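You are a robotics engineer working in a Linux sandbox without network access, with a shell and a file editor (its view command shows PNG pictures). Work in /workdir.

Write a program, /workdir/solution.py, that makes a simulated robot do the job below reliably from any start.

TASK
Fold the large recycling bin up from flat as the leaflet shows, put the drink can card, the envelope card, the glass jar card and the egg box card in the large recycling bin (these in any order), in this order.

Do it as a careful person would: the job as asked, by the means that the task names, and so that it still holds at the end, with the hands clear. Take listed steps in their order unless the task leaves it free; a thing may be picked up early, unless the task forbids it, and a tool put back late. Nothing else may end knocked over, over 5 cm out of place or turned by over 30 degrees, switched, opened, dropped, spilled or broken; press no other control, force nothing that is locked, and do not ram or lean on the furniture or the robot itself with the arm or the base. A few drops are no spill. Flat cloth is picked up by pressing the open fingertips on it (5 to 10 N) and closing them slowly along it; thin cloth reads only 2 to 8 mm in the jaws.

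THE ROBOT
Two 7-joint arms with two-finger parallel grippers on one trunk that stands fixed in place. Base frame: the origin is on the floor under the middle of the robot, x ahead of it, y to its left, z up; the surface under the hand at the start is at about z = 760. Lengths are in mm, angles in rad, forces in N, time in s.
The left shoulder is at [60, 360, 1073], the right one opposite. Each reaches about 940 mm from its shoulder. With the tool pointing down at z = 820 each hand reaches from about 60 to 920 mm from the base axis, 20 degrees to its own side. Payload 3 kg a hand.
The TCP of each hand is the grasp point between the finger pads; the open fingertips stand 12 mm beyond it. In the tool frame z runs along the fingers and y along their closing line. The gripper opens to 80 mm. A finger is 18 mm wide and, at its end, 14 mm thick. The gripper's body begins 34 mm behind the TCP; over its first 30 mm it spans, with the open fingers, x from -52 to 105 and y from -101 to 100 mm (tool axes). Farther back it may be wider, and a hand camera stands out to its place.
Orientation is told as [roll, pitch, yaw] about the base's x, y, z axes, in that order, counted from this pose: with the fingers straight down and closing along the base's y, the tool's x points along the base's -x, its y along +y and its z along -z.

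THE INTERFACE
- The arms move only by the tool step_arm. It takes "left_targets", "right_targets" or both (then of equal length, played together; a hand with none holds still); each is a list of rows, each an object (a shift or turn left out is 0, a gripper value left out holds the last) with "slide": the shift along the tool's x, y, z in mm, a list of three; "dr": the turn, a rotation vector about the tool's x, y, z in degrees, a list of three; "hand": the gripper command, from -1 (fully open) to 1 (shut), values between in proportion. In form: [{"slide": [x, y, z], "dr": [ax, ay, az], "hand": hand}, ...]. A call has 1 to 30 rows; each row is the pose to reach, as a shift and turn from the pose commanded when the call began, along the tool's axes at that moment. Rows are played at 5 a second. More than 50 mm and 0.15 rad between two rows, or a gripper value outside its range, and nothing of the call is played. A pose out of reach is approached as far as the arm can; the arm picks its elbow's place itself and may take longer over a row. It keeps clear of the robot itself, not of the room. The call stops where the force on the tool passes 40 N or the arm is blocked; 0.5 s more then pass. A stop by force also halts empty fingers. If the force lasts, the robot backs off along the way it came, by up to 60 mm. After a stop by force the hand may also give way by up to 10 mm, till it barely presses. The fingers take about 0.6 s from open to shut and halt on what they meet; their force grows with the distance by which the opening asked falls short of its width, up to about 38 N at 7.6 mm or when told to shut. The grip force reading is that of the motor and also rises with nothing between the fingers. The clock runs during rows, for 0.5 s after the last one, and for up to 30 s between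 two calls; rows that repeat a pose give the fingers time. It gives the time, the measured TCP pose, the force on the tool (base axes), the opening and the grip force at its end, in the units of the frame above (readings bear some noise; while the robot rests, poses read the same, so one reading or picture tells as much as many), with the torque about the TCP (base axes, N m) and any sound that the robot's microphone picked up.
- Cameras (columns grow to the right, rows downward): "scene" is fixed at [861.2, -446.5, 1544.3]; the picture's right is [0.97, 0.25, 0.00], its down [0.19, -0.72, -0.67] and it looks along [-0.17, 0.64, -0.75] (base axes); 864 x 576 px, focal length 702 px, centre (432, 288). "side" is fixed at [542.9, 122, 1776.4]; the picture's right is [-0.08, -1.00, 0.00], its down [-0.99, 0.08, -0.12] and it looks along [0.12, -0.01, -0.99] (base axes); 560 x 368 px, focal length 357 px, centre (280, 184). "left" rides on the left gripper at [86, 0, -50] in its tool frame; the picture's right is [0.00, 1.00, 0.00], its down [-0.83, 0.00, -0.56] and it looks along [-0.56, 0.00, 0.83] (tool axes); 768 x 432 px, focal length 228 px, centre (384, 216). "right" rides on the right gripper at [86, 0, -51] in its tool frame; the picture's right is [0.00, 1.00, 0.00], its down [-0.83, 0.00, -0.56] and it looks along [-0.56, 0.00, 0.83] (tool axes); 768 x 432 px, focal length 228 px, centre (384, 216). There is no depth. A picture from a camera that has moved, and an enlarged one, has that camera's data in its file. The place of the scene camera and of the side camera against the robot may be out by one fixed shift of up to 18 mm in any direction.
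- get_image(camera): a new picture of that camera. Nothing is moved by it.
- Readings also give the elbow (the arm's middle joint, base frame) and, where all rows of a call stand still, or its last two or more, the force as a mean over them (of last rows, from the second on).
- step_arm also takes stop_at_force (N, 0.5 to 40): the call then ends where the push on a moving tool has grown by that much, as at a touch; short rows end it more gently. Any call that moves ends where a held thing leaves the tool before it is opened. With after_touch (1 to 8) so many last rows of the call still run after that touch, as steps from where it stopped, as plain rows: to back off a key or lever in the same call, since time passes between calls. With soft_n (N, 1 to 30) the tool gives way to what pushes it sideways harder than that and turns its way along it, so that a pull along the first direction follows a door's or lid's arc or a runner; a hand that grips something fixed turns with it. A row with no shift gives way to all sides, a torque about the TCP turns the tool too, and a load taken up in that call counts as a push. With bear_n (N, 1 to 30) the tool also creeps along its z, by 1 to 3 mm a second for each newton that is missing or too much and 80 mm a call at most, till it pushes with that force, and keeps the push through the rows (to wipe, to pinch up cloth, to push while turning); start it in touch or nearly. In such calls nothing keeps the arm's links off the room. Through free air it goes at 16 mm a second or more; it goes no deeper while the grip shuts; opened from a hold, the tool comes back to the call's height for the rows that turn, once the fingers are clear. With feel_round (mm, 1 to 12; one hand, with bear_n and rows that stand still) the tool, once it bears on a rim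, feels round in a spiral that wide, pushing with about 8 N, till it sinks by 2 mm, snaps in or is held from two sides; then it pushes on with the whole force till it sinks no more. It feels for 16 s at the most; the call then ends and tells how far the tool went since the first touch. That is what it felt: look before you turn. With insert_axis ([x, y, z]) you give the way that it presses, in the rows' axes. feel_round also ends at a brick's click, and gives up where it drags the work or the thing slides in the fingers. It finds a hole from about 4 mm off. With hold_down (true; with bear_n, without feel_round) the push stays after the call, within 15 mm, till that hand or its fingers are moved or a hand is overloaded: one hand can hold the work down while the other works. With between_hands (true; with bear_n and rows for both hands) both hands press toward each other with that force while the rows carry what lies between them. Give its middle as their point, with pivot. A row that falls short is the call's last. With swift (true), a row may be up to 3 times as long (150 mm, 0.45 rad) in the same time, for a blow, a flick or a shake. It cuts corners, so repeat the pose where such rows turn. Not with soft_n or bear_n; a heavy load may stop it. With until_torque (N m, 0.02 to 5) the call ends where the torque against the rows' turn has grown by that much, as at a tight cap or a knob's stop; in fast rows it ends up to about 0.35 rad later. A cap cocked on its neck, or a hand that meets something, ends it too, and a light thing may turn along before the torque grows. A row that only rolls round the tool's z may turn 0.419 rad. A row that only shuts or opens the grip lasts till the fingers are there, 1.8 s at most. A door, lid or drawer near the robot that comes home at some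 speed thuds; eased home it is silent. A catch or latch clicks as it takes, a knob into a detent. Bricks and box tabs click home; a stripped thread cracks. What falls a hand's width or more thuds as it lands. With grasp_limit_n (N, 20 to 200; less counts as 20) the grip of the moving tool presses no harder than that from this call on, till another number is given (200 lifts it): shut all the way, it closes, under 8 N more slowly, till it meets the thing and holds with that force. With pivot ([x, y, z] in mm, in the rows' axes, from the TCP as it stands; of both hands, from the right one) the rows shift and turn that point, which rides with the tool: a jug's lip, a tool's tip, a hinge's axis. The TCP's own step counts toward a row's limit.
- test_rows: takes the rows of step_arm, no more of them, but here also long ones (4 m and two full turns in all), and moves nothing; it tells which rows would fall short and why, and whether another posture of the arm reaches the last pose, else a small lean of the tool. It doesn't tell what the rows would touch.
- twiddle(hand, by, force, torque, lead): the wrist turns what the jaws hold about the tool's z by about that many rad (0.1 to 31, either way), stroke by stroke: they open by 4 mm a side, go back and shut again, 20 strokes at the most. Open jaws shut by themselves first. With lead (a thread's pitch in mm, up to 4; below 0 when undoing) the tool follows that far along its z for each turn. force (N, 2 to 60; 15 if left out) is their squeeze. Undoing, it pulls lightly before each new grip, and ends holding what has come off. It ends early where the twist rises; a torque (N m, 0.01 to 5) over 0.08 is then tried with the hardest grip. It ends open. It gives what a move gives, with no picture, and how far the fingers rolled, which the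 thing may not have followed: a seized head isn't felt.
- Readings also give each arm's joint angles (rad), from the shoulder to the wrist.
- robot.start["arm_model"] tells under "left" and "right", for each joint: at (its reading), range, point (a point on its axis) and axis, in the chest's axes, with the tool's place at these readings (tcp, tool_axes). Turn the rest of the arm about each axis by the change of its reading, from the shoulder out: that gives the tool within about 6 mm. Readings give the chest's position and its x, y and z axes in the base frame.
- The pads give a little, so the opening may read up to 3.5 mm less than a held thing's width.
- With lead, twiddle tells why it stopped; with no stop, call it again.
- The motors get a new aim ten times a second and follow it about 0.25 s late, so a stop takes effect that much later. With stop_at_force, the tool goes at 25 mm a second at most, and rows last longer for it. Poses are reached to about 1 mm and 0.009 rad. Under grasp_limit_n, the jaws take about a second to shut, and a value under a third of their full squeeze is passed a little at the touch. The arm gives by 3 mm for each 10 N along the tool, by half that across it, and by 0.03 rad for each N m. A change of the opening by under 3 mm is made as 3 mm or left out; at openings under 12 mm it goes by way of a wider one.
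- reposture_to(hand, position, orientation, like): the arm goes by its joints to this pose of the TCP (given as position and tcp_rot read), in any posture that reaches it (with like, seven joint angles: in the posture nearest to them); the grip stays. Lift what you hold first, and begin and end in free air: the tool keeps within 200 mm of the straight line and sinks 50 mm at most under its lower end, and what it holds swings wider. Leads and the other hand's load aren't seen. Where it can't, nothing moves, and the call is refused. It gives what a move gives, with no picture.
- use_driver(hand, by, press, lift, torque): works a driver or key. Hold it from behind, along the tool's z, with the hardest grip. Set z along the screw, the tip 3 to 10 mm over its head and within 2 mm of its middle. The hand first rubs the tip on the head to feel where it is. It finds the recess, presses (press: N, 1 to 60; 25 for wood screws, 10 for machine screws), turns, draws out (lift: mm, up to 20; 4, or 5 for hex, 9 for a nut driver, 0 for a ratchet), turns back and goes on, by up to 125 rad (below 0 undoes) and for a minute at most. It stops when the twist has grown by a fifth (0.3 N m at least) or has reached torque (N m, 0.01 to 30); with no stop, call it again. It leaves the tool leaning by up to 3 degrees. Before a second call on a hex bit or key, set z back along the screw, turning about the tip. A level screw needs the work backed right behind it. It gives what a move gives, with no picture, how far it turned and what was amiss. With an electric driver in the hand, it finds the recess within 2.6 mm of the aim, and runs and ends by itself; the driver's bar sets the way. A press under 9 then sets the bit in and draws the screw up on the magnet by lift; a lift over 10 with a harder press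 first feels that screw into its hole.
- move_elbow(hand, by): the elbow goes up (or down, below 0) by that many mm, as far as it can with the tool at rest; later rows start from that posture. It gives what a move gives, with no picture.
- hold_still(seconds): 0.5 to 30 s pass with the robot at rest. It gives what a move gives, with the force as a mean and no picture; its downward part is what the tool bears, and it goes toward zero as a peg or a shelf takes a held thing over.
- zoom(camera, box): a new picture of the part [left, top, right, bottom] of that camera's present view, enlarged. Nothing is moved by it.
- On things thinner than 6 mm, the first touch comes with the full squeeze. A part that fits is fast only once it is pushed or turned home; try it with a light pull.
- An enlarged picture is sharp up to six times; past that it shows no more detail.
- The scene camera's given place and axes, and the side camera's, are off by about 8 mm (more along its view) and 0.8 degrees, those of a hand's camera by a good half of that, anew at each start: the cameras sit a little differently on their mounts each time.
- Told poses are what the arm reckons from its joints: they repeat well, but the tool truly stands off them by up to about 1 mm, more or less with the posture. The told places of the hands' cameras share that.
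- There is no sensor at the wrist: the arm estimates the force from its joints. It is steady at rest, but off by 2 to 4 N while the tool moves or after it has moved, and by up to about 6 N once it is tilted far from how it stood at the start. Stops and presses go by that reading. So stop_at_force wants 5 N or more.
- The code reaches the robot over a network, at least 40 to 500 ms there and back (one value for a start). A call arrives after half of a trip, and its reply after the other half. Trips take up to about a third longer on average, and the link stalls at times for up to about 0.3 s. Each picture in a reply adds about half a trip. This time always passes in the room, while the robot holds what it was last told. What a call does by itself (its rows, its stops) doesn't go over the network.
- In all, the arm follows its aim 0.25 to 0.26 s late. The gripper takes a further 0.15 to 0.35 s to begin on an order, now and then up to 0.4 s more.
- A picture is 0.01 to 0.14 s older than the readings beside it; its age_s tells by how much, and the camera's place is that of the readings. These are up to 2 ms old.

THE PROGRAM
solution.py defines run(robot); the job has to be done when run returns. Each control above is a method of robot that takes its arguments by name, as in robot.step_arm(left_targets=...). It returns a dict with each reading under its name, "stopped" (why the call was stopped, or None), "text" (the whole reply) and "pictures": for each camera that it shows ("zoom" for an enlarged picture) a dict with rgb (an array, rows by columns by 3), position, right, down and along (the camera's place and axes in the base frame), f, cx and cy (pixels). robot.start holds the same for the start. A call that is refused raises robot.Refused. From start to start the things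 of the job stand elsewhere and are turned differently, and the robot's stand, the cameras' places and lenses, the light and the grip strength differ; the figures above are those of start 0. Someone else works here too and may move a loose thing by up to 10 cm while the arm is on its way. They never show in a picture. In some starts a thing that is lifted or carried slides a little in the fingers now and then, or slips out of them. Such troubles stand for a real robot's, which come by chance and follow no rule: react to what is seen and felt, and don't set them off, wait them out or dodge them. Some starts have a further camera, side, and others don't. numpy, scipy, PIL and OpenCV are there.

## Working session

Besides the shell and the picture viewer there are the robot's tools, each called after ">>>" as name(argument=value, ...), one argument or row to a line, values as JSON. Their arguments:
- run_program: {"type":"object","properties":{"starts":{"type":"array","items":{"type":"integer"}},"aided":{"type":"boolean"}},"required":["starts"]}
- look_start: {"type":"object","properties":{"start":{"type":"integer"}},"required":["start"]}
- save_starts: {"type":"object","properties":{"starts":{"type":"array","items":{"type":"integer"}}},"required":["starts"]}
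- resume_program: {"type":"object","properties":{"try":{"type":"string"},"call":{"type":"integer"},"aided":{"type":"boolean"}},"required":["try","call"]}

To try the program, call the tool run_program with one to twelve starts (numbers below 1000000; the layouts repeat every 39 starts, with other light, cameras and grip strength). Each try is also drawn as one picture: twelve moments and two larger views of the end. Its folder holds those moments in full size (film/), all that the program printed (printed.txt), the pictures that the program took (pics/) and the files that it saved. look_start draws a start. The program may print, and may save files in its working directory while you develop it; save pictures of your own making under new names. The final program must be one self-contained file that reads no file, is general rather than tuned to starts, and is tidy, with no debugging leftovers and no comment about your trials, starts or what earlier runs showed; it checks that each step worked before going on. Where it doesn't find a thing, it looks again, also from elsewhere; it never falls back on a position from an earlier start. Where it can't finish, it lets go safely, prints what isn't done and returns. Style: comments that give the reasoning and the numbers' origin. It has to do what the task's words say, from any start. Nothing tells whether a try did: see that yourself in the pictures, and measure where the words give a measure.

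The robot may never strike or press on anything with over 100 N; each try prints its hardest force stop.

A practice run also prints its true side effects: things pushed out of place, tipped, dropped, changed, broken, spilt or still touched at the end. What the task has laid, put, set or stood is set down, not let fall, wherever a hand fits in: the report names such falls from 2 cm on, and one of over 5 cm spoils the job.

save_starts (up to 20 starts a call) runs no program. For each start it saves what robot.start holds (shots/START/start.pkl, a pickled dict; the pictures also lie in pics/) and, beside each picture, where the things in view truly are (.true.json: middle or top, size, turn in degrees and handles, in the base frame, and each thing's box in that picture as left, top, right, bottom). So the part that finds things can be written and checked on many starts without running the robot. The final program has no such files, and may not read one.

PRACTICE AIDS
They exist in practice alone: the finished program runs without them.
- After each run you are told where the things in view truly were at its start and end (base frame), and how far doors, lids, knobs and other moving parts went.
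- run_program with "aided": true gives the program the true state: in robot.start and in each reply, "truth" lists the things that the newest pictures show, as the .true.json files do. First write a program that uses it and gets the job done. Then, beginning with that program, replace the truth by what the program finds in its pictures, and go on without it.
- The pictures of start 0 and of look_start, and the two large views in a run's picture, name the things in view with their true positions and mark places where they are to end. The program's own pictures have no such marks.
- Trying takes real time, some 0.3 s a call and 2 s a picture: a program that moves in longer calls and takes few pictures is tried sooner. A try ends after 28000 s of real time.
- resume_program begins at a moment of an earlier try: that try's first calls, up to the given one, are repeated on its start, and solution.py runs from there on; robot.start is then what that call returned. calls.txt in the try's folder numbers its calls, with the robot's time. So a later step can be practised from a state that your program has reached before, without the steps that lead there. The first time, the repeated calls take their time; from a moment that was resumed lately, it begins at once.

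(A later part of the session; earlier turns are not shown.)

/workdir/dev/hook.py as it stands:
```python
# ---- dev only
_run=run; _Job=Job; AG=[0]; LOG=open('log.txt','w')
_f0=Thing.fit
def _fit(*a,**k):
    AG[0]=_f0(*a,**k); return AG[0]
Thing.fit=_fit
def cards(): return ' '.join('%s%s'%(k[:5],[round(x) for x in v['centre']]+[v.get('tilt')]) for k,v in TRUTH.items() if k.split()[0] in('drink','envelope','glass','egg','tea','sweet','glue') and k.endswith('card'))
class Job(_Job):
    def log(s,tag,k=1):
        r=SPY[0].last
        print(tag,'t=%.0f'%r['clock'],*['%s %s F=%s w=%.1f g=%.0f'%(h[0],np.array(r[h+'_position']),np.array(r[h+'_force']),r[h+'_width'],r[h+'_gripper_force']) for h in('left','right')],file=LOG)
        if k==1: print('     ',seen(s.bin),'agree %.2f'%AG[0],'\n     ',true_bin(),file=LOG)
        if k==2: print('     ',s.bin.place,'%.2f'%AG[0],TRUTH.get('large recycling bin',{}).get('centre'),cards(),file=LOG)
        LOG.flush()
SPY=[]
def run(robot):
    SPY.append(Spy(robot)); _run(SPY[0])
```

View /workdir/dev/t.png

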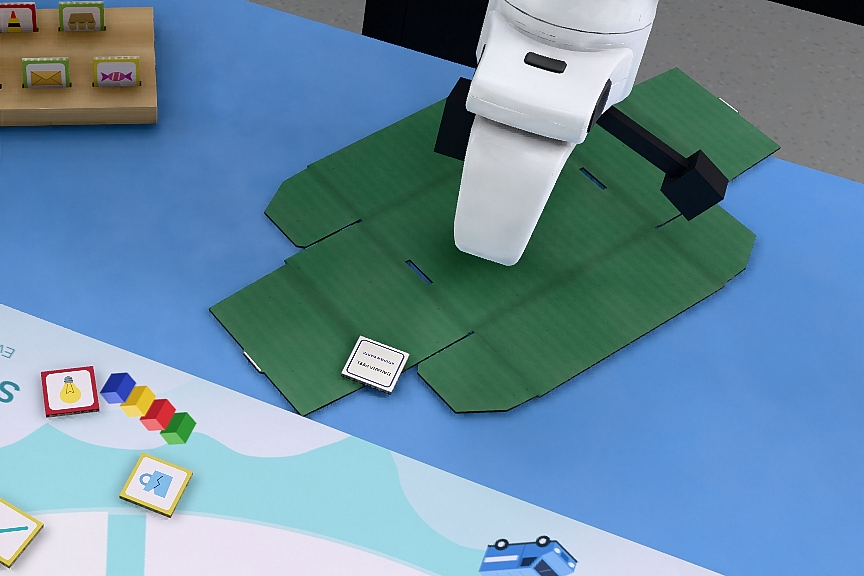

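```bash
cd /workdir; ls; ls src dev | head -150; wc -l src/*; md5sum solution.py dev/final_bd80711c.py; cat dev/mk.sh
```

```text
__pycache__
dev
pics
runs
shots
solution.py
src
start0
dev:
before_tidy.py
dbg.py
e1.py
e10.py
e11.py
e12.py
e13.py
e14.py
e15.py
e16.py
e17.py
e18.py
e19.py
e2.py
e20.py
e21.py
e22.py
e23.py
e24.py
e25.py
e26.py
e27.py
e28.py
e29.py
e3.py
e30.py
e31.py
e32.py
e33.py
e34.py
e35.py
e36.py
e37.py
e38.py
e39.py
e4.py
e40.py
e41.py
e42.py
e43.py
e44.py
e45.py
e5.py
e6.py
e7.py
e8.py
e9.py
final_bd80711c.py
final_trail.py
geom.py
hook.py
last.sh
lasts.sh
lay.json
lay.py
lc.sh
leaf.png
left0.png
left1.png
left2.png
lg.sh
lg2.sh
lib.py
lime.py
mk.sh
odd.py
ov.py
pic.py
pr.sh
right0.png
right1.png
right2.png
sab1.py
sab2.py
sab3.py
scene0.png
scene1.png
scene2.png
sheet.py
sheet_082.png
sheet_083.png
sheet_084.png
sheet_085.png
sheet_087.png
sheet_090.png
side0.png
side1.png
side2.png
spy2.py
src_049
src_066
src_074
src_087
stop56.png
summ.py
t.png
t1.py
t2.py
t3.py
t4.py
top0.png
top1.png
topdown.py
v.py
zs.py

src:
a_base.py
b_vision.py
c_hand.py
d_place.py
e_fold.py
f_cards.py
z_main.py
  105 src/a_base.py
  296 src/b_vision.py
  164 src/c_hand.py
  258 src/d_place.py
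  374 src/e_fold.py
  188 src/f_cards.py
   41 src/z_main.py
 1426 total
bd80711cc0b98ab472a38b83272de4be  solution.py
bd80711cc0b98ab472a38b83272de4be  dev/final_bd80711c.py
#!/bin/bash
# no argument: the final build; "hook": whole job with a log; else: an experiment's file
cd /workdir
if [ -z "$1" ]; then cat src/[a-z]_*.py | sed -E 's/; (job\.log|say)\(.*\)$//' > solution.py
elif [ "$1" = hook ]; then shift; cat src/[a-z]_*.py dev/dbg.py dev/hook.py "$@" > solution.py
else cat src/[a-y]_*.py dev/dbg.py "$@" > solution.py; fi; python -m py_compile solution.py
```

```bash
cd /workdir; diff -r src dev/src_087; wc solution.py; sed -n 1,330p solution.py
```

```text
diff -r src/d_place.py dev/src_087/d_place.py
100,104c100,101
<     # Leaning, the hand has one known low edge. Toward the robot it also reaches further; on a near
<     # stroke away from the robot it leans the other way, so the finger trails and the wrist stays bent.
<     side = AHEAD if points[0][0] < points[-1][0] < 650 else -AHEAD
<     axes = pointing_down(LEFT, side, 15)
<     poses = [by_edge(point, axes, side) for point in points]
---
>     axes = pointing_down(LEFT, -AHEAD, 15)      # leaning, it reaches further and has one known low edge
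>     poses = [by_edge(point, axes, -AHEAD) for point in points]
 1423  8215 63261 solution.py
"""Fold the large recycling bin up from its flat blank, then put the four named cards in it.

As on the leaflet, the long walls go up first. At each end their ears are then turned in, and the
end flap is rolled over the ears till its tab clicks into the floor. Everything is found with the
hands' cameras, by fitting the outline of a model, and every step is checked by eye, grip or ear.

Lengths are in mm, angles in degrees, forces in N. The bin's frame has u along the floor (the
end at +u is the one being folded), v across it (+v faces the robot) and z up from the table.
Sizes of things were measured in rectified pictures, those of the robot are from its description.
"""
import functools
import math

import cv2
import numpy as np
from scipy.optimize import least_squares
from scipy.spatial.transform import Rotation

TABLE = 760.0
UP = np.array([0.0, 0.0, 1.0])
AHEAD = np.array([1.0, 0.0, 0.0])
LEFT = np.array([0.0, 1.0, 0.0])

# The gripper.
TIP = 12.0                      # the fingertips stand this far beyond the TCP
FINGER = 14.0                   # a finger's thickness at its end
OPEN = 80.0

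# The blank: its thickness, and the distances of its creases and edges from its middle.
SHEET = 2.0
WALL_HINGE, WALL_EDGE = 51.0, 107.4                             # long walls, along v
EAR_HINGE = 73.4                                                # their ears, along u
END_HINGE, TOP_HINGE, INNER_HINGE, END_EDGE = 75.8, 132.7, 137.5, 192.8   # end flaps, along u


class Trouble(Exception):
    """A step has failed for good."""


class Halted(Trouble):
    """A move has ended early: by a force, at the arm's reach, or as its load slipped out."""


def attempts(count, failure):
    """Loop so many times; a loop that isn't left by then has failed."""
    yield from range(count)
    raise Trouble(failure)


# ---------------------------------------------------------------------------------- geometry

def cos(angle):
    return math.cos(math.radians(angle))


def sin(angle):
    return math.sin(math.radians(angle))


def ramp(x, start, end):
    """0 up to start, 1 from end on, linear in between."""
    return min(1.0, max(0.0, (x - start) / (end - start)))


def steps(start, end, most):
    """Even steps of at most `most` that leave start and arrive at end."""
    return np.linspace(start, end, max(1, math.ceil(abs(end - start) / most)) + 1)[1:]


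def wrap(angle, period=360.0):
    return (angle + period / 2) % period - period / 2


def turned(axis, angle):
    """The matrix of a turn about an axis."""
    axis = np.asarray(axis, float)
    return Rotation.from_rotvec(axis / np.linalg.norm(axis) * math.radians(angle)).as_matrix()


def pointing_down(camera_side, lean_toward=None, lean=0.0):
    """Tool axes: fingers down, the camera on the given side, the hand's top leaning if asked."""
    axes = np.column_stack([camera_side, np.cross(-UP, camera_side), -UP])
    return turned(np.cross(UP, lean_toward), lean) @ axes if lean else axes


class Frame:
    """A place on the table with its axes u and v."""

    def __init__(self, x, y, yaw):
        self.origin = np.array([x, y, TABLE])
        self.axes = turned(UP, yaw)
        self.u, self.v = self.axes[:, 0], self.axes[:, 1]

    def at(self, u, v, z=0.0):
        return self.origin + self.axes @ np.array([u, v, z], float)

    def grid(self, us, vs, zs):
        """All points with these coordinates; one of the three is a single number."""
        points = np.stack(np.meshgrid(us, vs, zs, indexing="ij"), -1)
        return self.origin + np.squeeze(points) @ self.axes.T

    def local(self, point):
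        return (point - self.origin) @ self.axes


# ------------------------------------------------------------------------------------ vision
# Colours are told by ratios, which shade and exposure leave alone. Red/green and blue/green are
# about 0.55 and 0.68 on the bin, 0.66 and 1.38 on the table, 1.25 and 0.68 on the wooden holder;
# the cameras' colour casts move them by up to 0.1.

AGREES = 0.55       # a model in the right place matches 0.7 of its outline or more
CORNERS = np.array([(1, 1), (-1, 1), (-1, -1), (1, -1)])


def is_green(rgb):
    red, green, blue = np.moveaxis(rgb, -1, 0)
    return (red < 0.8 * green) & (blue < 0.92 * green) & (green > 12)


def is_blue(rgb):
    red, green, blue = np.moveaxis(rgb, -1, 0)
    return (red < 0.88 * green) & (blue > 1.15 * green) & (blue > 40)


def is_wood(rgb):
    red, green, blue = np.moveaxis(rgb, -1, 0)
    return (red > 0.98 * green) & (red < 1.6 * green) & (blue < 0.9 * red) & (red > 20)


class View:
    """A picture with its camera. `mount` is that camera's own error: a shift, then a turn."""

    def __init__(self, picture, mount):
        self.rgb = cv2.GaussianBlur(np.asarray(picture["rgb"], np.float32), (0, 0), 0.6)
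        self.position = np.array(picture["position"], float)
        self.axes = np.array([picture["right"], picture["down"], picture["along"]], float)
        self.focal = picture["f"]
        self.centre = np.array([picture["cx"], picture["cy"]]) - 0.5
        self.mount = mount

    def project(self, points):
        local = (points - self.position) @ self.axes.T - self.mount[:3]
        local = local @ Rotation.from_rotvec(self.mount[3:], degrees=True).as_matrix()
        return self.centre + self.focal * local[..., :2] / np.maximum(local[..., 2:], 10.0)

    def cast(self, points):
        """Where the camera's rays through these points meet the table."""
        rays = points - self.position
        return self.position + rays * (TABLE - self.position[2]) / rays[..., 2:]

    def sample(self, pixels, image=None):
        """The picture (or an image of its size) at a 2-d array of pixels; zero outside it."""
        pixels = pixels.astype(np.float32)
        image = self.rgb if image is None else image
        return cv2.remap(image, pixels[..., 0], pixels[..., 1], cv2.INTER_LINEAR)

    def colours(self, points):
        """The picture at a 2-d array of points in the room."""
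        return self.sample(self.project(points))


def table_grid(xs, ys, height=0.0):
    """Points over the table, with x down the rows and y along them."""
    return np.stack(np.broadcast_arrays(xs[:, None], ys[None, :], TABLE + height), -1)


class Thing:
    """A thing of convex plates and one colour, followed by its outline in the pictures.

    `state` holds its place (x, y, yaw) and the angles of its hinges, if it has any.
    """
    name = thickness = colour = half_size = None

    def __init__(self):
        self.state = {"x": 0.0, "y": 0.0, "yaw": 0.0}

    @property
    def place(self):
        return np.array([self.state[key] for key in ("x", "y", "yaw")])

    @property
    def frame(self):
        return Frame(*self.place)

    def distance(self, points):
        """How near to its footprint the nearest of these points is; below zero inside it."""
        return (np.abs(self.frame.local(points)[:, :2]) - self.half_size).max(1).min()

    def loose_hinges(self):
        """The hinges that give a little at every touch, and so are measured every time."""
        return []

    def plates(self):
        """For each plate, its corners on the lower and on the upper face, as (2, corners, 3)."""
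        raise NotImplementedError

    def slab(self, outline):
        return np.array([[(u, v, z) for u, v in outline] for z in (0.0, self.thickness)])

    def silhouette(self, view):
        mask = np.zeros(view.rgb.shape[:2], np.float32)
        for plate in self.plates():
            corners = np.round(view.project(plate.reshape(-1, 3)) * 16).astype(np.int32)
            cv2.fillConvexPoly(mask, cv2.convexHull(corners), 1.0, shift=4)
        return mask

    def outline(self, view):
        """Points, 3 mm apart, of the plates' edges that lie on the silhouette in this view.

        Gives their weights over all plates' corners (so that they move with the state) and their
        outward normals in the picture.
        """
        plates = self.plates()
        total = sum(plate.size // 3 for plate in plates)
        weights, normals, first = [], [], 0
        for plate in plates:
            count, pixels = plate.shape[1], view.project(plate)
            for i in range(count):
                j = (i + 1) % count
                along = (pixels[:, j] - pixels[:, i]).sum(0)
                normal = np.array([along[1], -along[0]]) / (np.linalg.norm(along) + 1e-9)
                if normal @ (pixels[:, [i, j]].mean((0, 1)) - pixels.mean((0, 1))) < 0:
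                    normal = -normal
                face = first + count * np.argmax(pixels[:, [i, j]].sum(1) @ normal)
                length = np.linalg.norm(plate[0, j] - plate[0, i])
                for share in np.arange(2.5, length - 2.0, 3.0) / length:
                    weights.append(np.zeros(total))
                    weights[-1][[face + i, face + j]] = 1 - share, share
                    normals.append(normal)
            first += 2 * count
        weights, normals = np.array(weights), np.array(normals)
        pixels = view.project(weights @ self.corners())
        beyond = pixels[:, None] + normals[:, None] * np.array([2.0, 4.0])[:, None]
        keep = view.sample(beyond, self.silhouette(view)).max(1) < 0.5
        keep &= ((pixels > 4) & (pixels < np.array(view.rgb.shape[1::-1]) - 5)).all(1)
        return weights[keep], normals[keep]

    def corners(self):
        return np.vstack([plate.reshape(-1, 3) for plate in self.plates()])

    def edge_offsets(self, view, pixels, normals, reach):
        """How far along each normal the thing's colour ends (pixels); nan where it doesn't."""
        offsets = np.arange(-reach - 2.5, reach + 2.6, 0.5)
        strips = view.sample(pixels[:, None] + normals[:, None] * offsets[:, None])
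        own = self.colour(strips)
        tint = strips[own].sum(0) + 1
        tint /= np.linalg.norm(tint)
        change = strips[:, 6:-2] - strips[:, 2:-6]      # mere shading of its own colour counts for little
        contrast = np.linalg.norm(change - 0.75 * (change @ tint)[..., None] * tint, axis=-1)
        score = contrast * (own[:, :-8] & ~own[:, 8:]) / (1 + (offsets[4:-4] / reach) ** 2)
        best = np.clip(score.argmax(1), 1, score.shape[1] - 2)
        before, peak, after = (contrast[np.arange(len(best)), best + k] for k in (-1, 0, 1))
        vertex = np.clip((after - before) / np.maximum(2 * (2 * peak - before - after), 1e-3), -1, 1)
        return np.where(score.max(1) > 4, offsets[4:-4][best] + 0.5 * vertex, np.nan)

    def agreement(self, view):
        """The share of the outline that the picture bears out."""
        weights, normals = self.outline(view)
        if len(weights) < 6:
            return 0.0
        pixels = view.project(weights @ self.corners())
        return float(np.mean(np.abs(self.edge_offsets(view, pixels, normals, 3)) < 1.6))

    def fit(self, views, hinges=(), mounts=(), reaches=(12, 6, 3, 2)):
        """Move the thing, the named hinges and the given mounts till the outlines agree.

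        Edges are sought within ever smaller reaches (pixels). Gives the worst view's agreement.
        """
        keys = ["x", "y", "yaw", *hinges]
        start = np.concatenate([[self.state[key] for key in keys], *mounts])
        # Weak pulls keep what the pictures don't show in place; mounts are off by 4 mm and 0.5 deg.
        rest = np.concatenate([start[:len(keys)], np.zeros(6 * len(mounts))])
        spread = np.array([10.0] * len(keys) + ([4.0] * 3 + [0.5] * 3) * len(mounts))

        def take(values):
            self.state.update(zip(keys, map(float, values)))
            for i, mount in enumerate(mounts):
                mount[:] = values[len(keys) + 6 * i:][:6]

        def misfit(values):
            take(values)
            corners = self.corners()
            misses = [((view.project(weights @ corners) - found) * normals).sum(1)
                      for view, weights, normals, found in edges]
            # Far misses are other things' edges, so they count for little more than near ones.
            capped = [reach / 4 * np.arctan(4 * miss / reach) for miss in misses]
            return np.concatenate([(values - rest) / spread] + capped)

        for reach in reaches:
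            edges = []
            for view in views:
                weights, normals = self.outline(view)
                if len(weights):
                    pixels = view.project(weights @ self.corners())
                    offsets = self.edge_offsets(view, pixels, normals, reach)
                    found, ok = pixels + normals * offsets[:, None], ~np.isnan(offsets)
                    edges.append((view, weights[ok], normals[ok], found[ok]))
            start = least_squares(misfit, start, x_scale=spread, max_nfev=12).x
            take(start)
        return min(self.agreement(view) for view in views)

    def search(self, view, xs, ys, yaws):
        """Put the thing where its colour best fills its shape and ends at the rim (score 0 to 1).

        The picture and the shape are both cast on the table along the camera's rays.
        """
        cell, half = xs[1] - xs[0], 70
        shown = self.colour(view.colours(table_grid(xs, ys))).astype(np.float32)
        best, middle = -1.0, self.frame.origin
        for yaw in yaws:
            self.state["yaw"] = yaw
            inside = np.zeros((2 * half + 1,) * 2, np.uint8)
            for plate in self.plates():
                cells = (view.cast(plate.reshape(-1, 3)) - middle)[:, 1::-1] / cell + half
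                cv2.fillConvexPoly(inside, cv2.convexHull(np.round(cells).astype(np.int32)), 1)
            rim = cv2.dilate(inside, np.ones((9, 9), np.uint8)) - inside
            kernel = (inside / inside.sum() - rim / rim.sum()).astype(np.float32)
            score = cv2.filter2D(shown, -1, kernel, borderType=cv2.BORDER_CONSTANT)
            row, column = np.unravel_index(score.argmax(), score.shape)
            if score[row, column] > best:
                best = float(score[row, column])
                place = dict(x=float(xs[row]), y=float(ys[column]), yaw=float(yaw))
        self.state.update(place)
        return best

    def scan(self, view, hinge, angles):
        """Set a hinge to the angle at which the thing covers most of its colour and least else."""
        gain = 2 * self.colour(view.rgb).astype(np.float32) - 1

        def score(angle):
```

```bash
cd /workdir; sed -n 225,296p src/b_vision.py; cat src/c_hand.py; cat src/d_place.py
```

```text
        def score(angle):
            self.state[hinge] = angle
            return float((self.silhouette(view) * gain).sum())

        self.state[hinge] = float(max(angles, key=score))


def sign_name(*signs):
    return "".join("+" if sign > 0 else "-" for sign in signs)


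class Bin(Thing):
    """The blank. Hinges are named by their signs along u and v: 'wall+', 'ear+-', 'inner-'."""
    name, thickness, colour = "bin", SHEET, staticmethod(is_green)
    half_size = (END_HINGE + 1, WALL_HINGE + 1)
    WALL = [(EAR_HINGE, WALL_HINGE), (EAR_HINGE, WALL_EDGE),
            (-EAR_HINGE, WALL_EDGE), (-EAR_HINGE, WALL_HINGE)]
    EAR = [(EAR_HINGE, 52.5), (117.0, 52.5), (120.0, 56.0),
           (120.0, 89.7), (95.5, 104.5), (EAR_HINGE, 105.5)]
    END = {"outer": (END_HINGE, 51.5, TOP_HINGE, 51.5),     # from u, half width, to u, half width
           "top": (TOP_HINGE, 48.4, INNER_HINGE, 48.4),
           "inner": (INNER_HINGE, 48.4, END_EDGE, 45.3)}

    def __init__(self):
        super().__init__()
        for s in "+-":
            self.state.update({part + s: 0.0 for part in ("wall", "ear+", "ear-", *self.END)})

    def swap_ends(self):
        """Describe the same bin with its frame turned half round."""
        self.state = {key.translate(str.maketrans("+-", "-+")): value for key, value in self.state.items()}
        self.state["yaw"] += 180

    def loose_hinges(self):
        if min(self.state["outer+"], self.state["outer-"]) > 80:        # finished, it is rigid
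            return []
        return [name for name, angle in self.state.items()
                if (name[:-1] == "wall" and angle > 45) or (name[:-1] == "outer" and 5 < angle < 60)]

    def plates(self):
        def fold(points, name, axis, through):
            through = np.array([*through, SHEET / 2])
            return (points - through) @ turned(axis, self.state[name]).T + through

        plates = [self.slab(CORNERS * (END_HINGE, WALL_HINGE))]
        for s in (1, -1):
            wall = "wall" + sign_name(s), (s, 0, 0), (0, s * WALL_HINGE)
            plates.append(fold(self.slab(self.WALL) * (1, s, 1), *wall))
            for e in (1, -1):
                ear = "ear" + sign_name(e, s), (0, -e, 0), (e * EAR_HINGE, 0)
                plates.append(fold(fold(self.slab(self.EAR) * (e, s, 1), *ear), *wall))
            chain = []
            for part, (u0, half0, u1, half1) in self.END.items():
                chain.insert(0, (part + sign_name(s), (0, -s, 0), (s * u0, 0)))
                points = self.slab([(u0, half0), (u1, half1), (u1, -half1), (u0, -half0)]) * (s, 1, 1)
                for hinge in chain:
                    points = fold(points, *hinge)
                plates.append(points)
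        frame = self.frame
        return [frame.origin + points @ frame.axes.T for points in plates]


class Holder(Thing):
    """The wooden block in which the cards stand."""
    name, thickness, colour = "card holder", 18.0, staticmethod(is_wood)
    half_size = (95.0, 50.0)

    def plates(self):
        frame = self.frame
        return [frame.origin + self.slab(CORNERS * self.half_size) @ frame.axes.T]


# ------------------------------------------------------------------------------------- hands

REACH = 710.0       # from shoulder to wrist; at 719 the arm is straight and its elbow may flip


class Hand:
    """One arm, moved by poses in the base frame: (position, tool axes, opening or None)."""

    def __init__(self, robot, name, readings):
        self.robot, self.name = robot, name
        self.readings = readings        # the newest of all readings, shared by both hands
        self.outward = LEFT if name == "left" else -LEFT
        self.shoulder = 60 * AHEAD + 360 * self.outward + 1073 * UP
        self.mount = np.zeros(6)
        self.clicked = False

    @property
    def position(self):
        return np.array(self.readings[self.name + "_position"], float)

    @property
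    def axes(self):
        turn = Rotation.from_euler("xyz", self.readings[self.name + "_tcp_rot"])
        return turn.as_matrix() @ pointing_down(-AHEAD)

    @property
    def width(self):
        return self.readings[self.name + "_width"]

    @property
    def holds(self):
        """Whether the fingers squeeze a card; by its faces it reads 2.2, by its edges 29."""
        return self.width > 1.5 and self.readings[self.name + "_gripper_force"] > 8

    @property
    def load(self):
        """With how much force the hand presses down."""
        return self.readings[self.name + "_force"][2]

    def note(self, reply):
        self.readings.update(reply)
        self.clicked |= "click" in str(reply.get("heard", ""))
        return reply

    def view(self):
        return View(self.robot.get_image(camera=self.name)["pictures"][self.name], self.mount)

    def close_up(self, view, points):
        """An enlarged view of these points; `view` is the hand's present one."""
        pixels, size = view.project(points), np.array(view.rgb.shape[1::-1])
        low, high = pixels.min(0), pixels.max(0)
        half = size * max((high - low) / size) / 2
        box = np.clip([(low + high) / 2 - half, (low + high) / 2 + half], 0, size).round().astype(int)
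        reply = self.robot.zoom(camera=self.name, box=box.ravel().tolist())
        return View(reply["pictures"]["zoom"], self.mount)

    def wait(self, seconds):
        self.note(self.robot.hold_still(seconds=seconds))

    def excess(self, position, axes, opening=None):
        """By how much a pose is out of reach. The wrist is 207 behind the TCP, 88 off its axis."""
        arm = position - 207 * axes[:, 2] - self.shoulder
        along = arm @ axes[:, 2]
        return math.hypot(math.sqrt(arm @ arm - along ** 2) - 88, along) - REACH

    def row(self, position, axes, opening):
        """A pose as a row of step_arm, drawn in toward the shoulder if it is out of reach."""
        inward = (self.shoulder - position) * (1, 1, 0)
        position = position + inward / np.linalg.norm(inward) * max(0.0, self.excess(position, axes))
        turn = Rotation.from_matrix(self.axes.T @ axes).as_rotvec(degrees=True)
        row = {"slide": ((position - self.position) @ self.axes).tolist(), "dr": turn.tolist()}
        if opening is not None:
            row["hand"] = float(np.clip(1 - 2 * opening / OPEN, -1, 1))
        return row

    def play(self, poses, holding=False, **options):
        """Go through poses, five a second; raise Halted if the hand doesn't get through."""
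        poses = list(poses)
        while poses:
            poses[:1] = self.line(poses[:1], mm=48, degrees=8.5)     # the most that a row may do
            rows = [self.row(*pose) for pose in poses[:30]]
            stop = self.note(self.robot.step_arm(**{self.name + "_targets": rows}, **options))["stopped"]
            if stop and "held thing left" in stop and not holding:
                # Card that folds away under the fingers sets this off as well, so go on.
                poses = poses[max(1, int(stop.split()[3]) - 1):]
            elif stop:
                raise Halted(f"the {self.name} hand was {stop}")
            elif "bear_n" not in options and np.linalg.norm(self.position - poses[len(rows) - 1][0]) > 10:
                raise Halted(f"the {self.name} hand fell short")
            else:
                poses = poses[30:]

    def lean_and_yaw(self, axes):
        """The tool's lean (a level rotation vector) and its yaw, unwrapped to the wrist's range."""
        axis = np.cross(-UP, axes[:, 2])
        lean = axis * math.atan2(np.linalg.norm(axis), -axes[2, 2]) / (np.linalg.norm(axis) + 1e-12)
        x, y, _ = -Rotation.from_rotvec(-lean).apply(axes[:, 0])
        middle = -62 * self.outward[1]      # the yaw at the middle of the last joint's range
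        return np.append(np.degrees(lean), middle + wrap(math.degrees(math.atan2(y, x)) - middle))

    def turn_from(self, axes):
        """How far the hand has turned about the vertical from these axes."""
        return self.lean_and_yaw(self.axes)[3] - self.lean_and_yaw(axes)[3]

    def line(self, poses, mm=40.0, degrees=7.5):
        """Poses along straight lines from where the hand is through the given ones."""
        position, angles, path = self.position, self.lean_and_yaw(self.axes), []
        for goal, axes, opening in poses:
            shift, turn = goal - position, self.lean_and_yaw(axes) - angles
            rows = max(1, np.linalg.norm(shift) / mm, np.linalg.norm(turn) / degrees)
            for share in steps(0, 1, 1 / rows):
                *lean, yaw = angles + turn * share
                now = Rotation.from_rotvec(lean, degrees=True).as_matrix() @ turned(UP, yaw)
                path.append((position + shift * share, now @ pointing_down(-AHEAD), opening))
            position, angles = goal, angles + turn
        return path

    def go(self, *poses, mm=40.0, **options):
        self.play(self.line(poses, mm), **options)

    def approach(self, *poses, **options):
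        """Go as far as the hand can; tell whether it arrived."""
        try:
            self.go(*poses, **options)
        except Halted:
            return False
        return True

    def shifted(self, shift, opening=None):
        return self.position + shift, self.axes, opening

    def pinch(self, position, axes):
        """Shut the fingers at this pose and tell how wide they stay."""
        self.play([(position, axes, 0)] * 4)
        return self.width

    def touch_down(self, depth):
        """Sink slowly till the fingertips meet something; tell whether they did."""
        return not self.approach(self.shifted(-UP * depth), mm=1.5, stop_at_force=6)

    def let_go(self):
        """Open, and draw back along the fingers till they are clear of the bin."""
        self.approach(*[self.shifted(0, max(self.width, 36))] * 3)
        self.approach(self.shifted(-90 * self.axes[:, 2]))


def backs_off(step):
    """If the hand is halted in this step it lets go, and the step gives None."""
    @functools.wraps(step)
    def guarded(hand, *arguments, **options):
        try:
            return step(hand, *arguments, **options)
        except Halted:
            hand.let_go()
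            return None
    return guarded


def by_edge(point, axes, side, opening=0.0):
    """The pose that puts the fingertips' outer edge on the given side at this point."""
    across = math.copysign(opening / 2 + FINGER, axes[:, 1] @ side)
    return point - axes @ (0, across, TIP), axes, opening


# ----------------------------------------------------------------------------------- finding

SEARCH_X, SEARCH_Y = np.arange(250.0, 1050.0, 4.0), np.arange(-650.0, 750.0, 4.0)


def park(hand):
    """Out of the other arm's way, high over the room between the robot and the table."""
    hand.approach(hand.shifted(UP * max(0.0, TABLE + 140 - hand.position[2])),
                  (370 * AHEAD + 520 * hand.outward + 1040 * UP, pointing_down(-AHEAD), None))


def find(thing, hand):
    """Find a flat thing from high above, from further places if need be."""
    for ahead, aside in ((480, 300), (480, 170), (630, 300), (630, 170), (480, 450)):
        hand.approach((ahead * AHEAD + aside * hand.outward + 1040 * UP, pointing_down(-AHEAD), 0))
        view = hand.view()
        thing.state.update(x=ahead + 150.0, y=(aside - 120) * hand.outward[1])
        if thing.search(view, SEARCH_X, SEARCH_Y, range(0, 180, 4)) > AGREES:
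            thing.fit([view])
            return
    raise Trouble(f"I can't see the {thing.name}")


def calibrate(thing, hand):
    """View a thing from three sides: that tells its place and how the camera sits on the hand.

    The hand also steps aside between them, or a twisted camera would look like a twisted thing.
    """
    for _ in attempts(3, f"my views of the {thing.name} don't agree"):
        views = []
        for yaw, aside in ((0, -50), (-80, 50), (-160, -50)):
            side = turned(UP, yaw * hand.outward[1]) @ -AHEAD
            position = thing.frame.at(0, 0, 210) + 30 * (side - AHEAD) + aside * hand.outward
            hand.approach((position, pointing_down(side), 0))
            views.append(hand.view())
        thing.fit(views[:1], mounts=[hand.mount], reaches=(16, 8, 4))
        if thing.fit(views, mounts=[hand.mount], reaches=(16, 8, 4, 2)) > AGREES:
            return views
        hand.mount[:] = 0       # the thing may have been moved between the views
        find(thing, hand)


def bare_strip(views, y):
    """The x of the table's near edge and of the game board's: the steps to and from its blue."""
    xs, ys = np.arange(200.0, 1050.0), np.arange(y - 300, y + 300, 4.0)     # the strip is over 250 deep
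    colours = [view.colours(table_grid(xs, ys)) for view in views]
    bare = np.mean([is_blue(rgb) | is_green(rgb) for rgb in colours], axis=(0, 2))
    step = np.correlate(bare, np.repeat([-1.0, 1.0], 12), "valid") / 12
    edge = step[:550].argmax()
    if step[edge] < 0.25:
        raise Trouble("I can't see the table's edge")
    return xs[edge + 12], xs[edge + 12 + 250 + step[edge + 250:].argmin()]


def locate(thing, hand, pose, scans=None):
    """Measure a thing from pose(frame), with the hinges in scans ({name: angles to try}).

    If it isn't where it should be, it is searched for and measured again over its new place;
    if it doesn't show at all, the hand looks from higher up.
    """
    def match(view):
        thing.fit([view], reaches=(24, 12, 6))
        for hinge, angles in (scans or {}).items():
            thing.scan(view, hinge, angles)
        return thing.fit([view], sorted({*thing.loose_hinges(), *(scans or {})})) > AGREES

    height = 0
    for _ in attempts(5, f"I have lost sight of the {thing.name}"):
        position, axes, opening = pose(thing.frame)
        hand.approach((position + UP * height, axes, opening))
        view, before, (x, y, yaw) = hand.view(), dict(thing.state), thing.place
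        if not match(view):
            thing.state.update(before)
            near = np.arange(-400.0, 400.0, 4.0)
            thing.search(view, x + near, y + near, yaw + np.arange(-90, 91, 5))
            if not match(view):
                thing.state.update(before)
                height += 40
                continue
        if np.linalg.norm(thing.place - (x, y, yaw)) < 20:
            return view
        height = 0


# ---------------------------------------------------------------------- laying the blank out

def track_blank(job):
    """See where the left hand's last stroke has taken the blank."""
    hand, blank = job.left, job.bin
    x, y = (hand.position[:2] + blank.place[:2]) / 2
    hand.approach((np.array([x - 20, y, TABLE + 200]), pointing_down(LEFT), 0))
    view = hand.view()
    if blank.search(view, SEARCH_X, SEARCH_Y, range(0, 180, 4)) < 0.6 or blank.fit([view]) < 0.5:
        find(blank, hand)


@backs_off
def slide_fingertip(hand, points, pace=8):
    """Set the shut fingers' tip down at the first point and slide it lightly through the others."""
    # Leaning, the hand has one known low edge. Toward the robot it also reaches further; on a near
    # stroke away from the robot it leans the other way, so the finger trails and the wrist stays bent.
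    side = AHEAD if points[0][0] < points[-1][0] < 650 else -AHEAD
    axes = pointing_down(LEFT, side, 15)
    poses = [by_edge(point, axes, side) for point in points]
    start = poses[0][0]
    hand.go((start + UP * 70, axes, 0), (start + UP * 9, axes, 0))
    if hand.touch_down(14):
        level = UP * (hand.position[2] - start[2])
        path = hand.line([(position + level, axes, 0) for position, _, _ in poses[1:]], pace)
        hand.play([hand.shifted(0)] * 3 + path, bear_n=5, insert_axis=(-UP @ axes).tolist())
    hand.go(hand.shifted(UP * 60, 0))


def clearance(thing, holder, shift):
    """How near a thing comes to the holder on this shift."""
    corners = [plate[0] for plate in thing.plates()]
    rim = np.vstack([c + (np.roll(c, 1, 0) - c) * share for c in corners for share in np.arange(0, 1, 0.1)])
    return min(holder.distance(rim + shift * share) for share in np.linspace(0, 1, 12))


def drag(job, routes, gain, pace=8):
    """Drag the blank on the first route that clears the holder; tell by what share it followed."""
    blank, middle = job.bin, job.bin.frame.origin
    room = min(clearance(blank, job.holder, 0 * UP), 15) - 2
    shift = next((route for route in routes if clearance(blank, job.holder, route) > room), routes[-1])
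    shift = shift * min(1.0, 150 / np.linalg.norm(shift))
    start = middle - gain * shift / 6       # the fingertip slips forward on the floor panel
    start[0] = min(start[0], job.board - 90); say("drag", seen(blank), shift, pace)
    slide_fingertip(job.left, [start, start + gain * shift], pace)
    track_blank(job)
    return (blank.frame.origin - middle) @ shift / (shift @ shift)


def pull_off_board(job):
    """Draw the blank off the game board briskly, like a tablecloth, so that cards under it stay.

    It is drawn 80 clear of the board, as long as its middle stays 50 from the table's edge.
    """
    for _ in range(4):
        overlap = job.bin.corners()[:, 0].max() - job.board
        way = min(overlap + 80, job.bin.state["x"] - job.edge - 50)
        if way < 35:
            return
        drag(job, [-way * AHEAD, way * (LEFT / 2 - AHEAD), 60 * LEFT], 1.1, pace=38)


def loose_cards(view, xs, ys, least):
    """A frame for each card on the bare table that shows `least` mm2 within these bounds."""
    points = table_grid(xs, ys, 3)
    rgb = view.colours(points) + 1
    # Against the table, white has 1.5 times its red and 0.7 of its blue; wood has 0.5 of its blue.
    red, green, blue = np.moveaxis(rgb / np.median(rgb[is_blue(rgb)], 0), -1, 0)
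    white = ((red > 1.3 * green) & (blue > 0.6 * green)).astype(np.uint8)
    white = cv2.morphologyEx(white, cv2.MORPH_OPEN, np.ones((2, 2), np.uint8))
    white = cv2.morphologyEx(white, cv2.MORPH_CLOSE, np.ones((9, 9), np.uint8))     # over the print
    count, labels = cv2.connectedComponents(white)

    def boxed(patch, yaw):      # how much of the bounds a box round the patch takes in
        own, every = (part[..., :2] @ turned(UP, yaw)[:2, :2] for part in (patch, points))
        return np.sum(((every >= own.min(0)) & (every <= own.max(0))).all(-1))

    cards = []
    for patch in (points[labels == label] for label in range(1, count)):
        if len(patch) > least and np.ptp(patch, axis=0).max() < 50:
            yaw = min(range(-90, 0, 3), key=functools.partial(boxed, patch))
            corner = (patch @ turned(UP, yaw)).min(0)
            x, y, _ = turned(UP, yaw) @ (corner + 13.5)     # the white of a card is 24 to 30 wide
            cards.append(Frame(x, y, wrap(yaw, 90)))
    return cards


def take_by_edges(hand, card, axes):
    """Pinch a lying card gently by two edges, a millimetre over the table; tell whether it came."""
    position = card.at(0, 0, TIP)
    hand.approach((position + UP * 80, axes, 44), (position + UP * 40, axes, 44))
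    if hand.approach((position + UP * 6, axes, 44), mm=5, stop_at_force=8) and hand.touch_down(9):
        hand.approach(*[hand.shifted(UP, 0)] * 8, grasp_limit_n=20)
    hand.approach(hand.shifted(UP * 10))
    return hand.holds


def put_strays_back(job):
    """Put back cards that have come along with the blank.

    They follow it by 70 at the most, so taking them 32 back leaves each within 40 of its place.
    """
    hand, y = job.left, job.bin.state["y"]
    hand.approach((np.array([job.board - 40, y, TABLE + 150]), pointing_down(-AHEAD), 0))
    xs, ys = job.board + np.arange(-90, -4), y + np.arange(-180, 180)
    for card in loose_cards(hand.view(), xs, ys, 80):
        axes = pointing_down(-card.u); say("stray", card.origin, np.degrees(np.arctan2(card.u[1], card.u[0])))
        if hand.excess(card.at(0, 0, TIP) + 32 * AHEAD, axes) < 0:
            if take_by_edges(hand, card, axes):
                hand.approach(hand.shifted(32 * AHEAD))
                hand.touch_down(13)
            hand.approach(*[hand.shifted(UP, 40)] * 3, hand.shifted(UP * 70, 40), grasp_limit_n=200)


def swing_points(frame, turn):
    """Where to push on the far flap's side for this turn, which way, and the point it turns about."""
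    side = math.copysign(1, frame.v @ AHEAD)
    end = -math.copysign(1, turn) * side
    reach = 47.5 + 9 * abs(frame.v @ LEFT)      # the flap's half width and the finger's
    return frame.at(150 * end, side * reach), -side * frame.v, frame.at(-78 * end, 0)


def swing(job, turn):
    """Turn the blank by pushing the side of its far flap toward the robot."""
    touch, way, pivot = swing_points(job.bin.frame, turn); say("swing", seen(job.bin), turn)
    arc = [pivot + turned(UP, angle) @ (touch - pivot) for angle in steps(0, turn, 1.8)]
    slide_fingertip(job.left, [touch - 8 * way, touch] + arc)
    track_blank(job)


def work_place(job):
    """The nearest place (x, y, yaw) for folding, and whether the bin stands near enough to it.

    At 82 from the table's edge the near wall overhangs it, and both arms reach best. Where that
    would cramp the left arm, the bin goes to 140, with room for a finger on the table beside it.
    To the right, the hand that holds the flap down (245 from the middle) has to clear the holder.
    """
    ahead = job.edge + (82 if job.edge > 430 else 140)
    least = max(job.holder.corners()[:, 1].max() + 245, 170)
    most = max(least + 24, 250)
    x, y, yaw = job.bin.place
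    return (np.array([ahead, np.clip(y, least + 12, most - 12), 90]),
            abs(x - ahead) < 14 and least < y < most and abs(yaw - 90) < 7)


def lay_out(job):
    """Bring the flat blank lengthwise in front of the robot, by drags and swings."""
    blank = job.bin
    if blank.corners()[:, 0].max() > job.board - 30:
        pull_off_board(job)
        put_strays_back(job)
    gain = 1.1      # stroke per shift: the fingertip grips the blank little better than the table does
    for _ in attempts(16, "the blank won't go where I can fold it"):
        blank.state["yaw"] %= 180
        frame, (goal, ready) = blank.frame, work_place(job)
        if ready:
            return
        turn, shift = 90 - blank.state["yaw"], Frame(*goal).origin - frame.origin
        if abs(turn) >= 7:
            # Start the swing where it will end at the work place, with the finger 45 off the board
            # and within reach (x up to 850), and with the flaps (235 with a margin) off the holder.
            touch, _, pivot = swing_points(frame, turn)
            shift = shift - (turned(UP, turn) - np.eye(3)) @ (frame.origin - pivot)
            spare = min(job.board - 45 - touch[0], 850 - touch[0])
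            shift[0] = min(shift[0], spare - 12)
            shift[1] = max(shift[1], job.holder.corners()[:, 1].max() + 235 - frame.origin[1])
            ready = spare > 0 and -25 < shift[0] < 40 and -90 < shift[1] < 15
        if ready:
            swing(job, float(np.clip(turn, -50, 50)))
        else:
            followed = drag(job, [shift, LEFT * max(shift[1], 30)], gain)
            gain = float(np.clip(gain / max(followed, 0.1), 1.0, 1.6))
```

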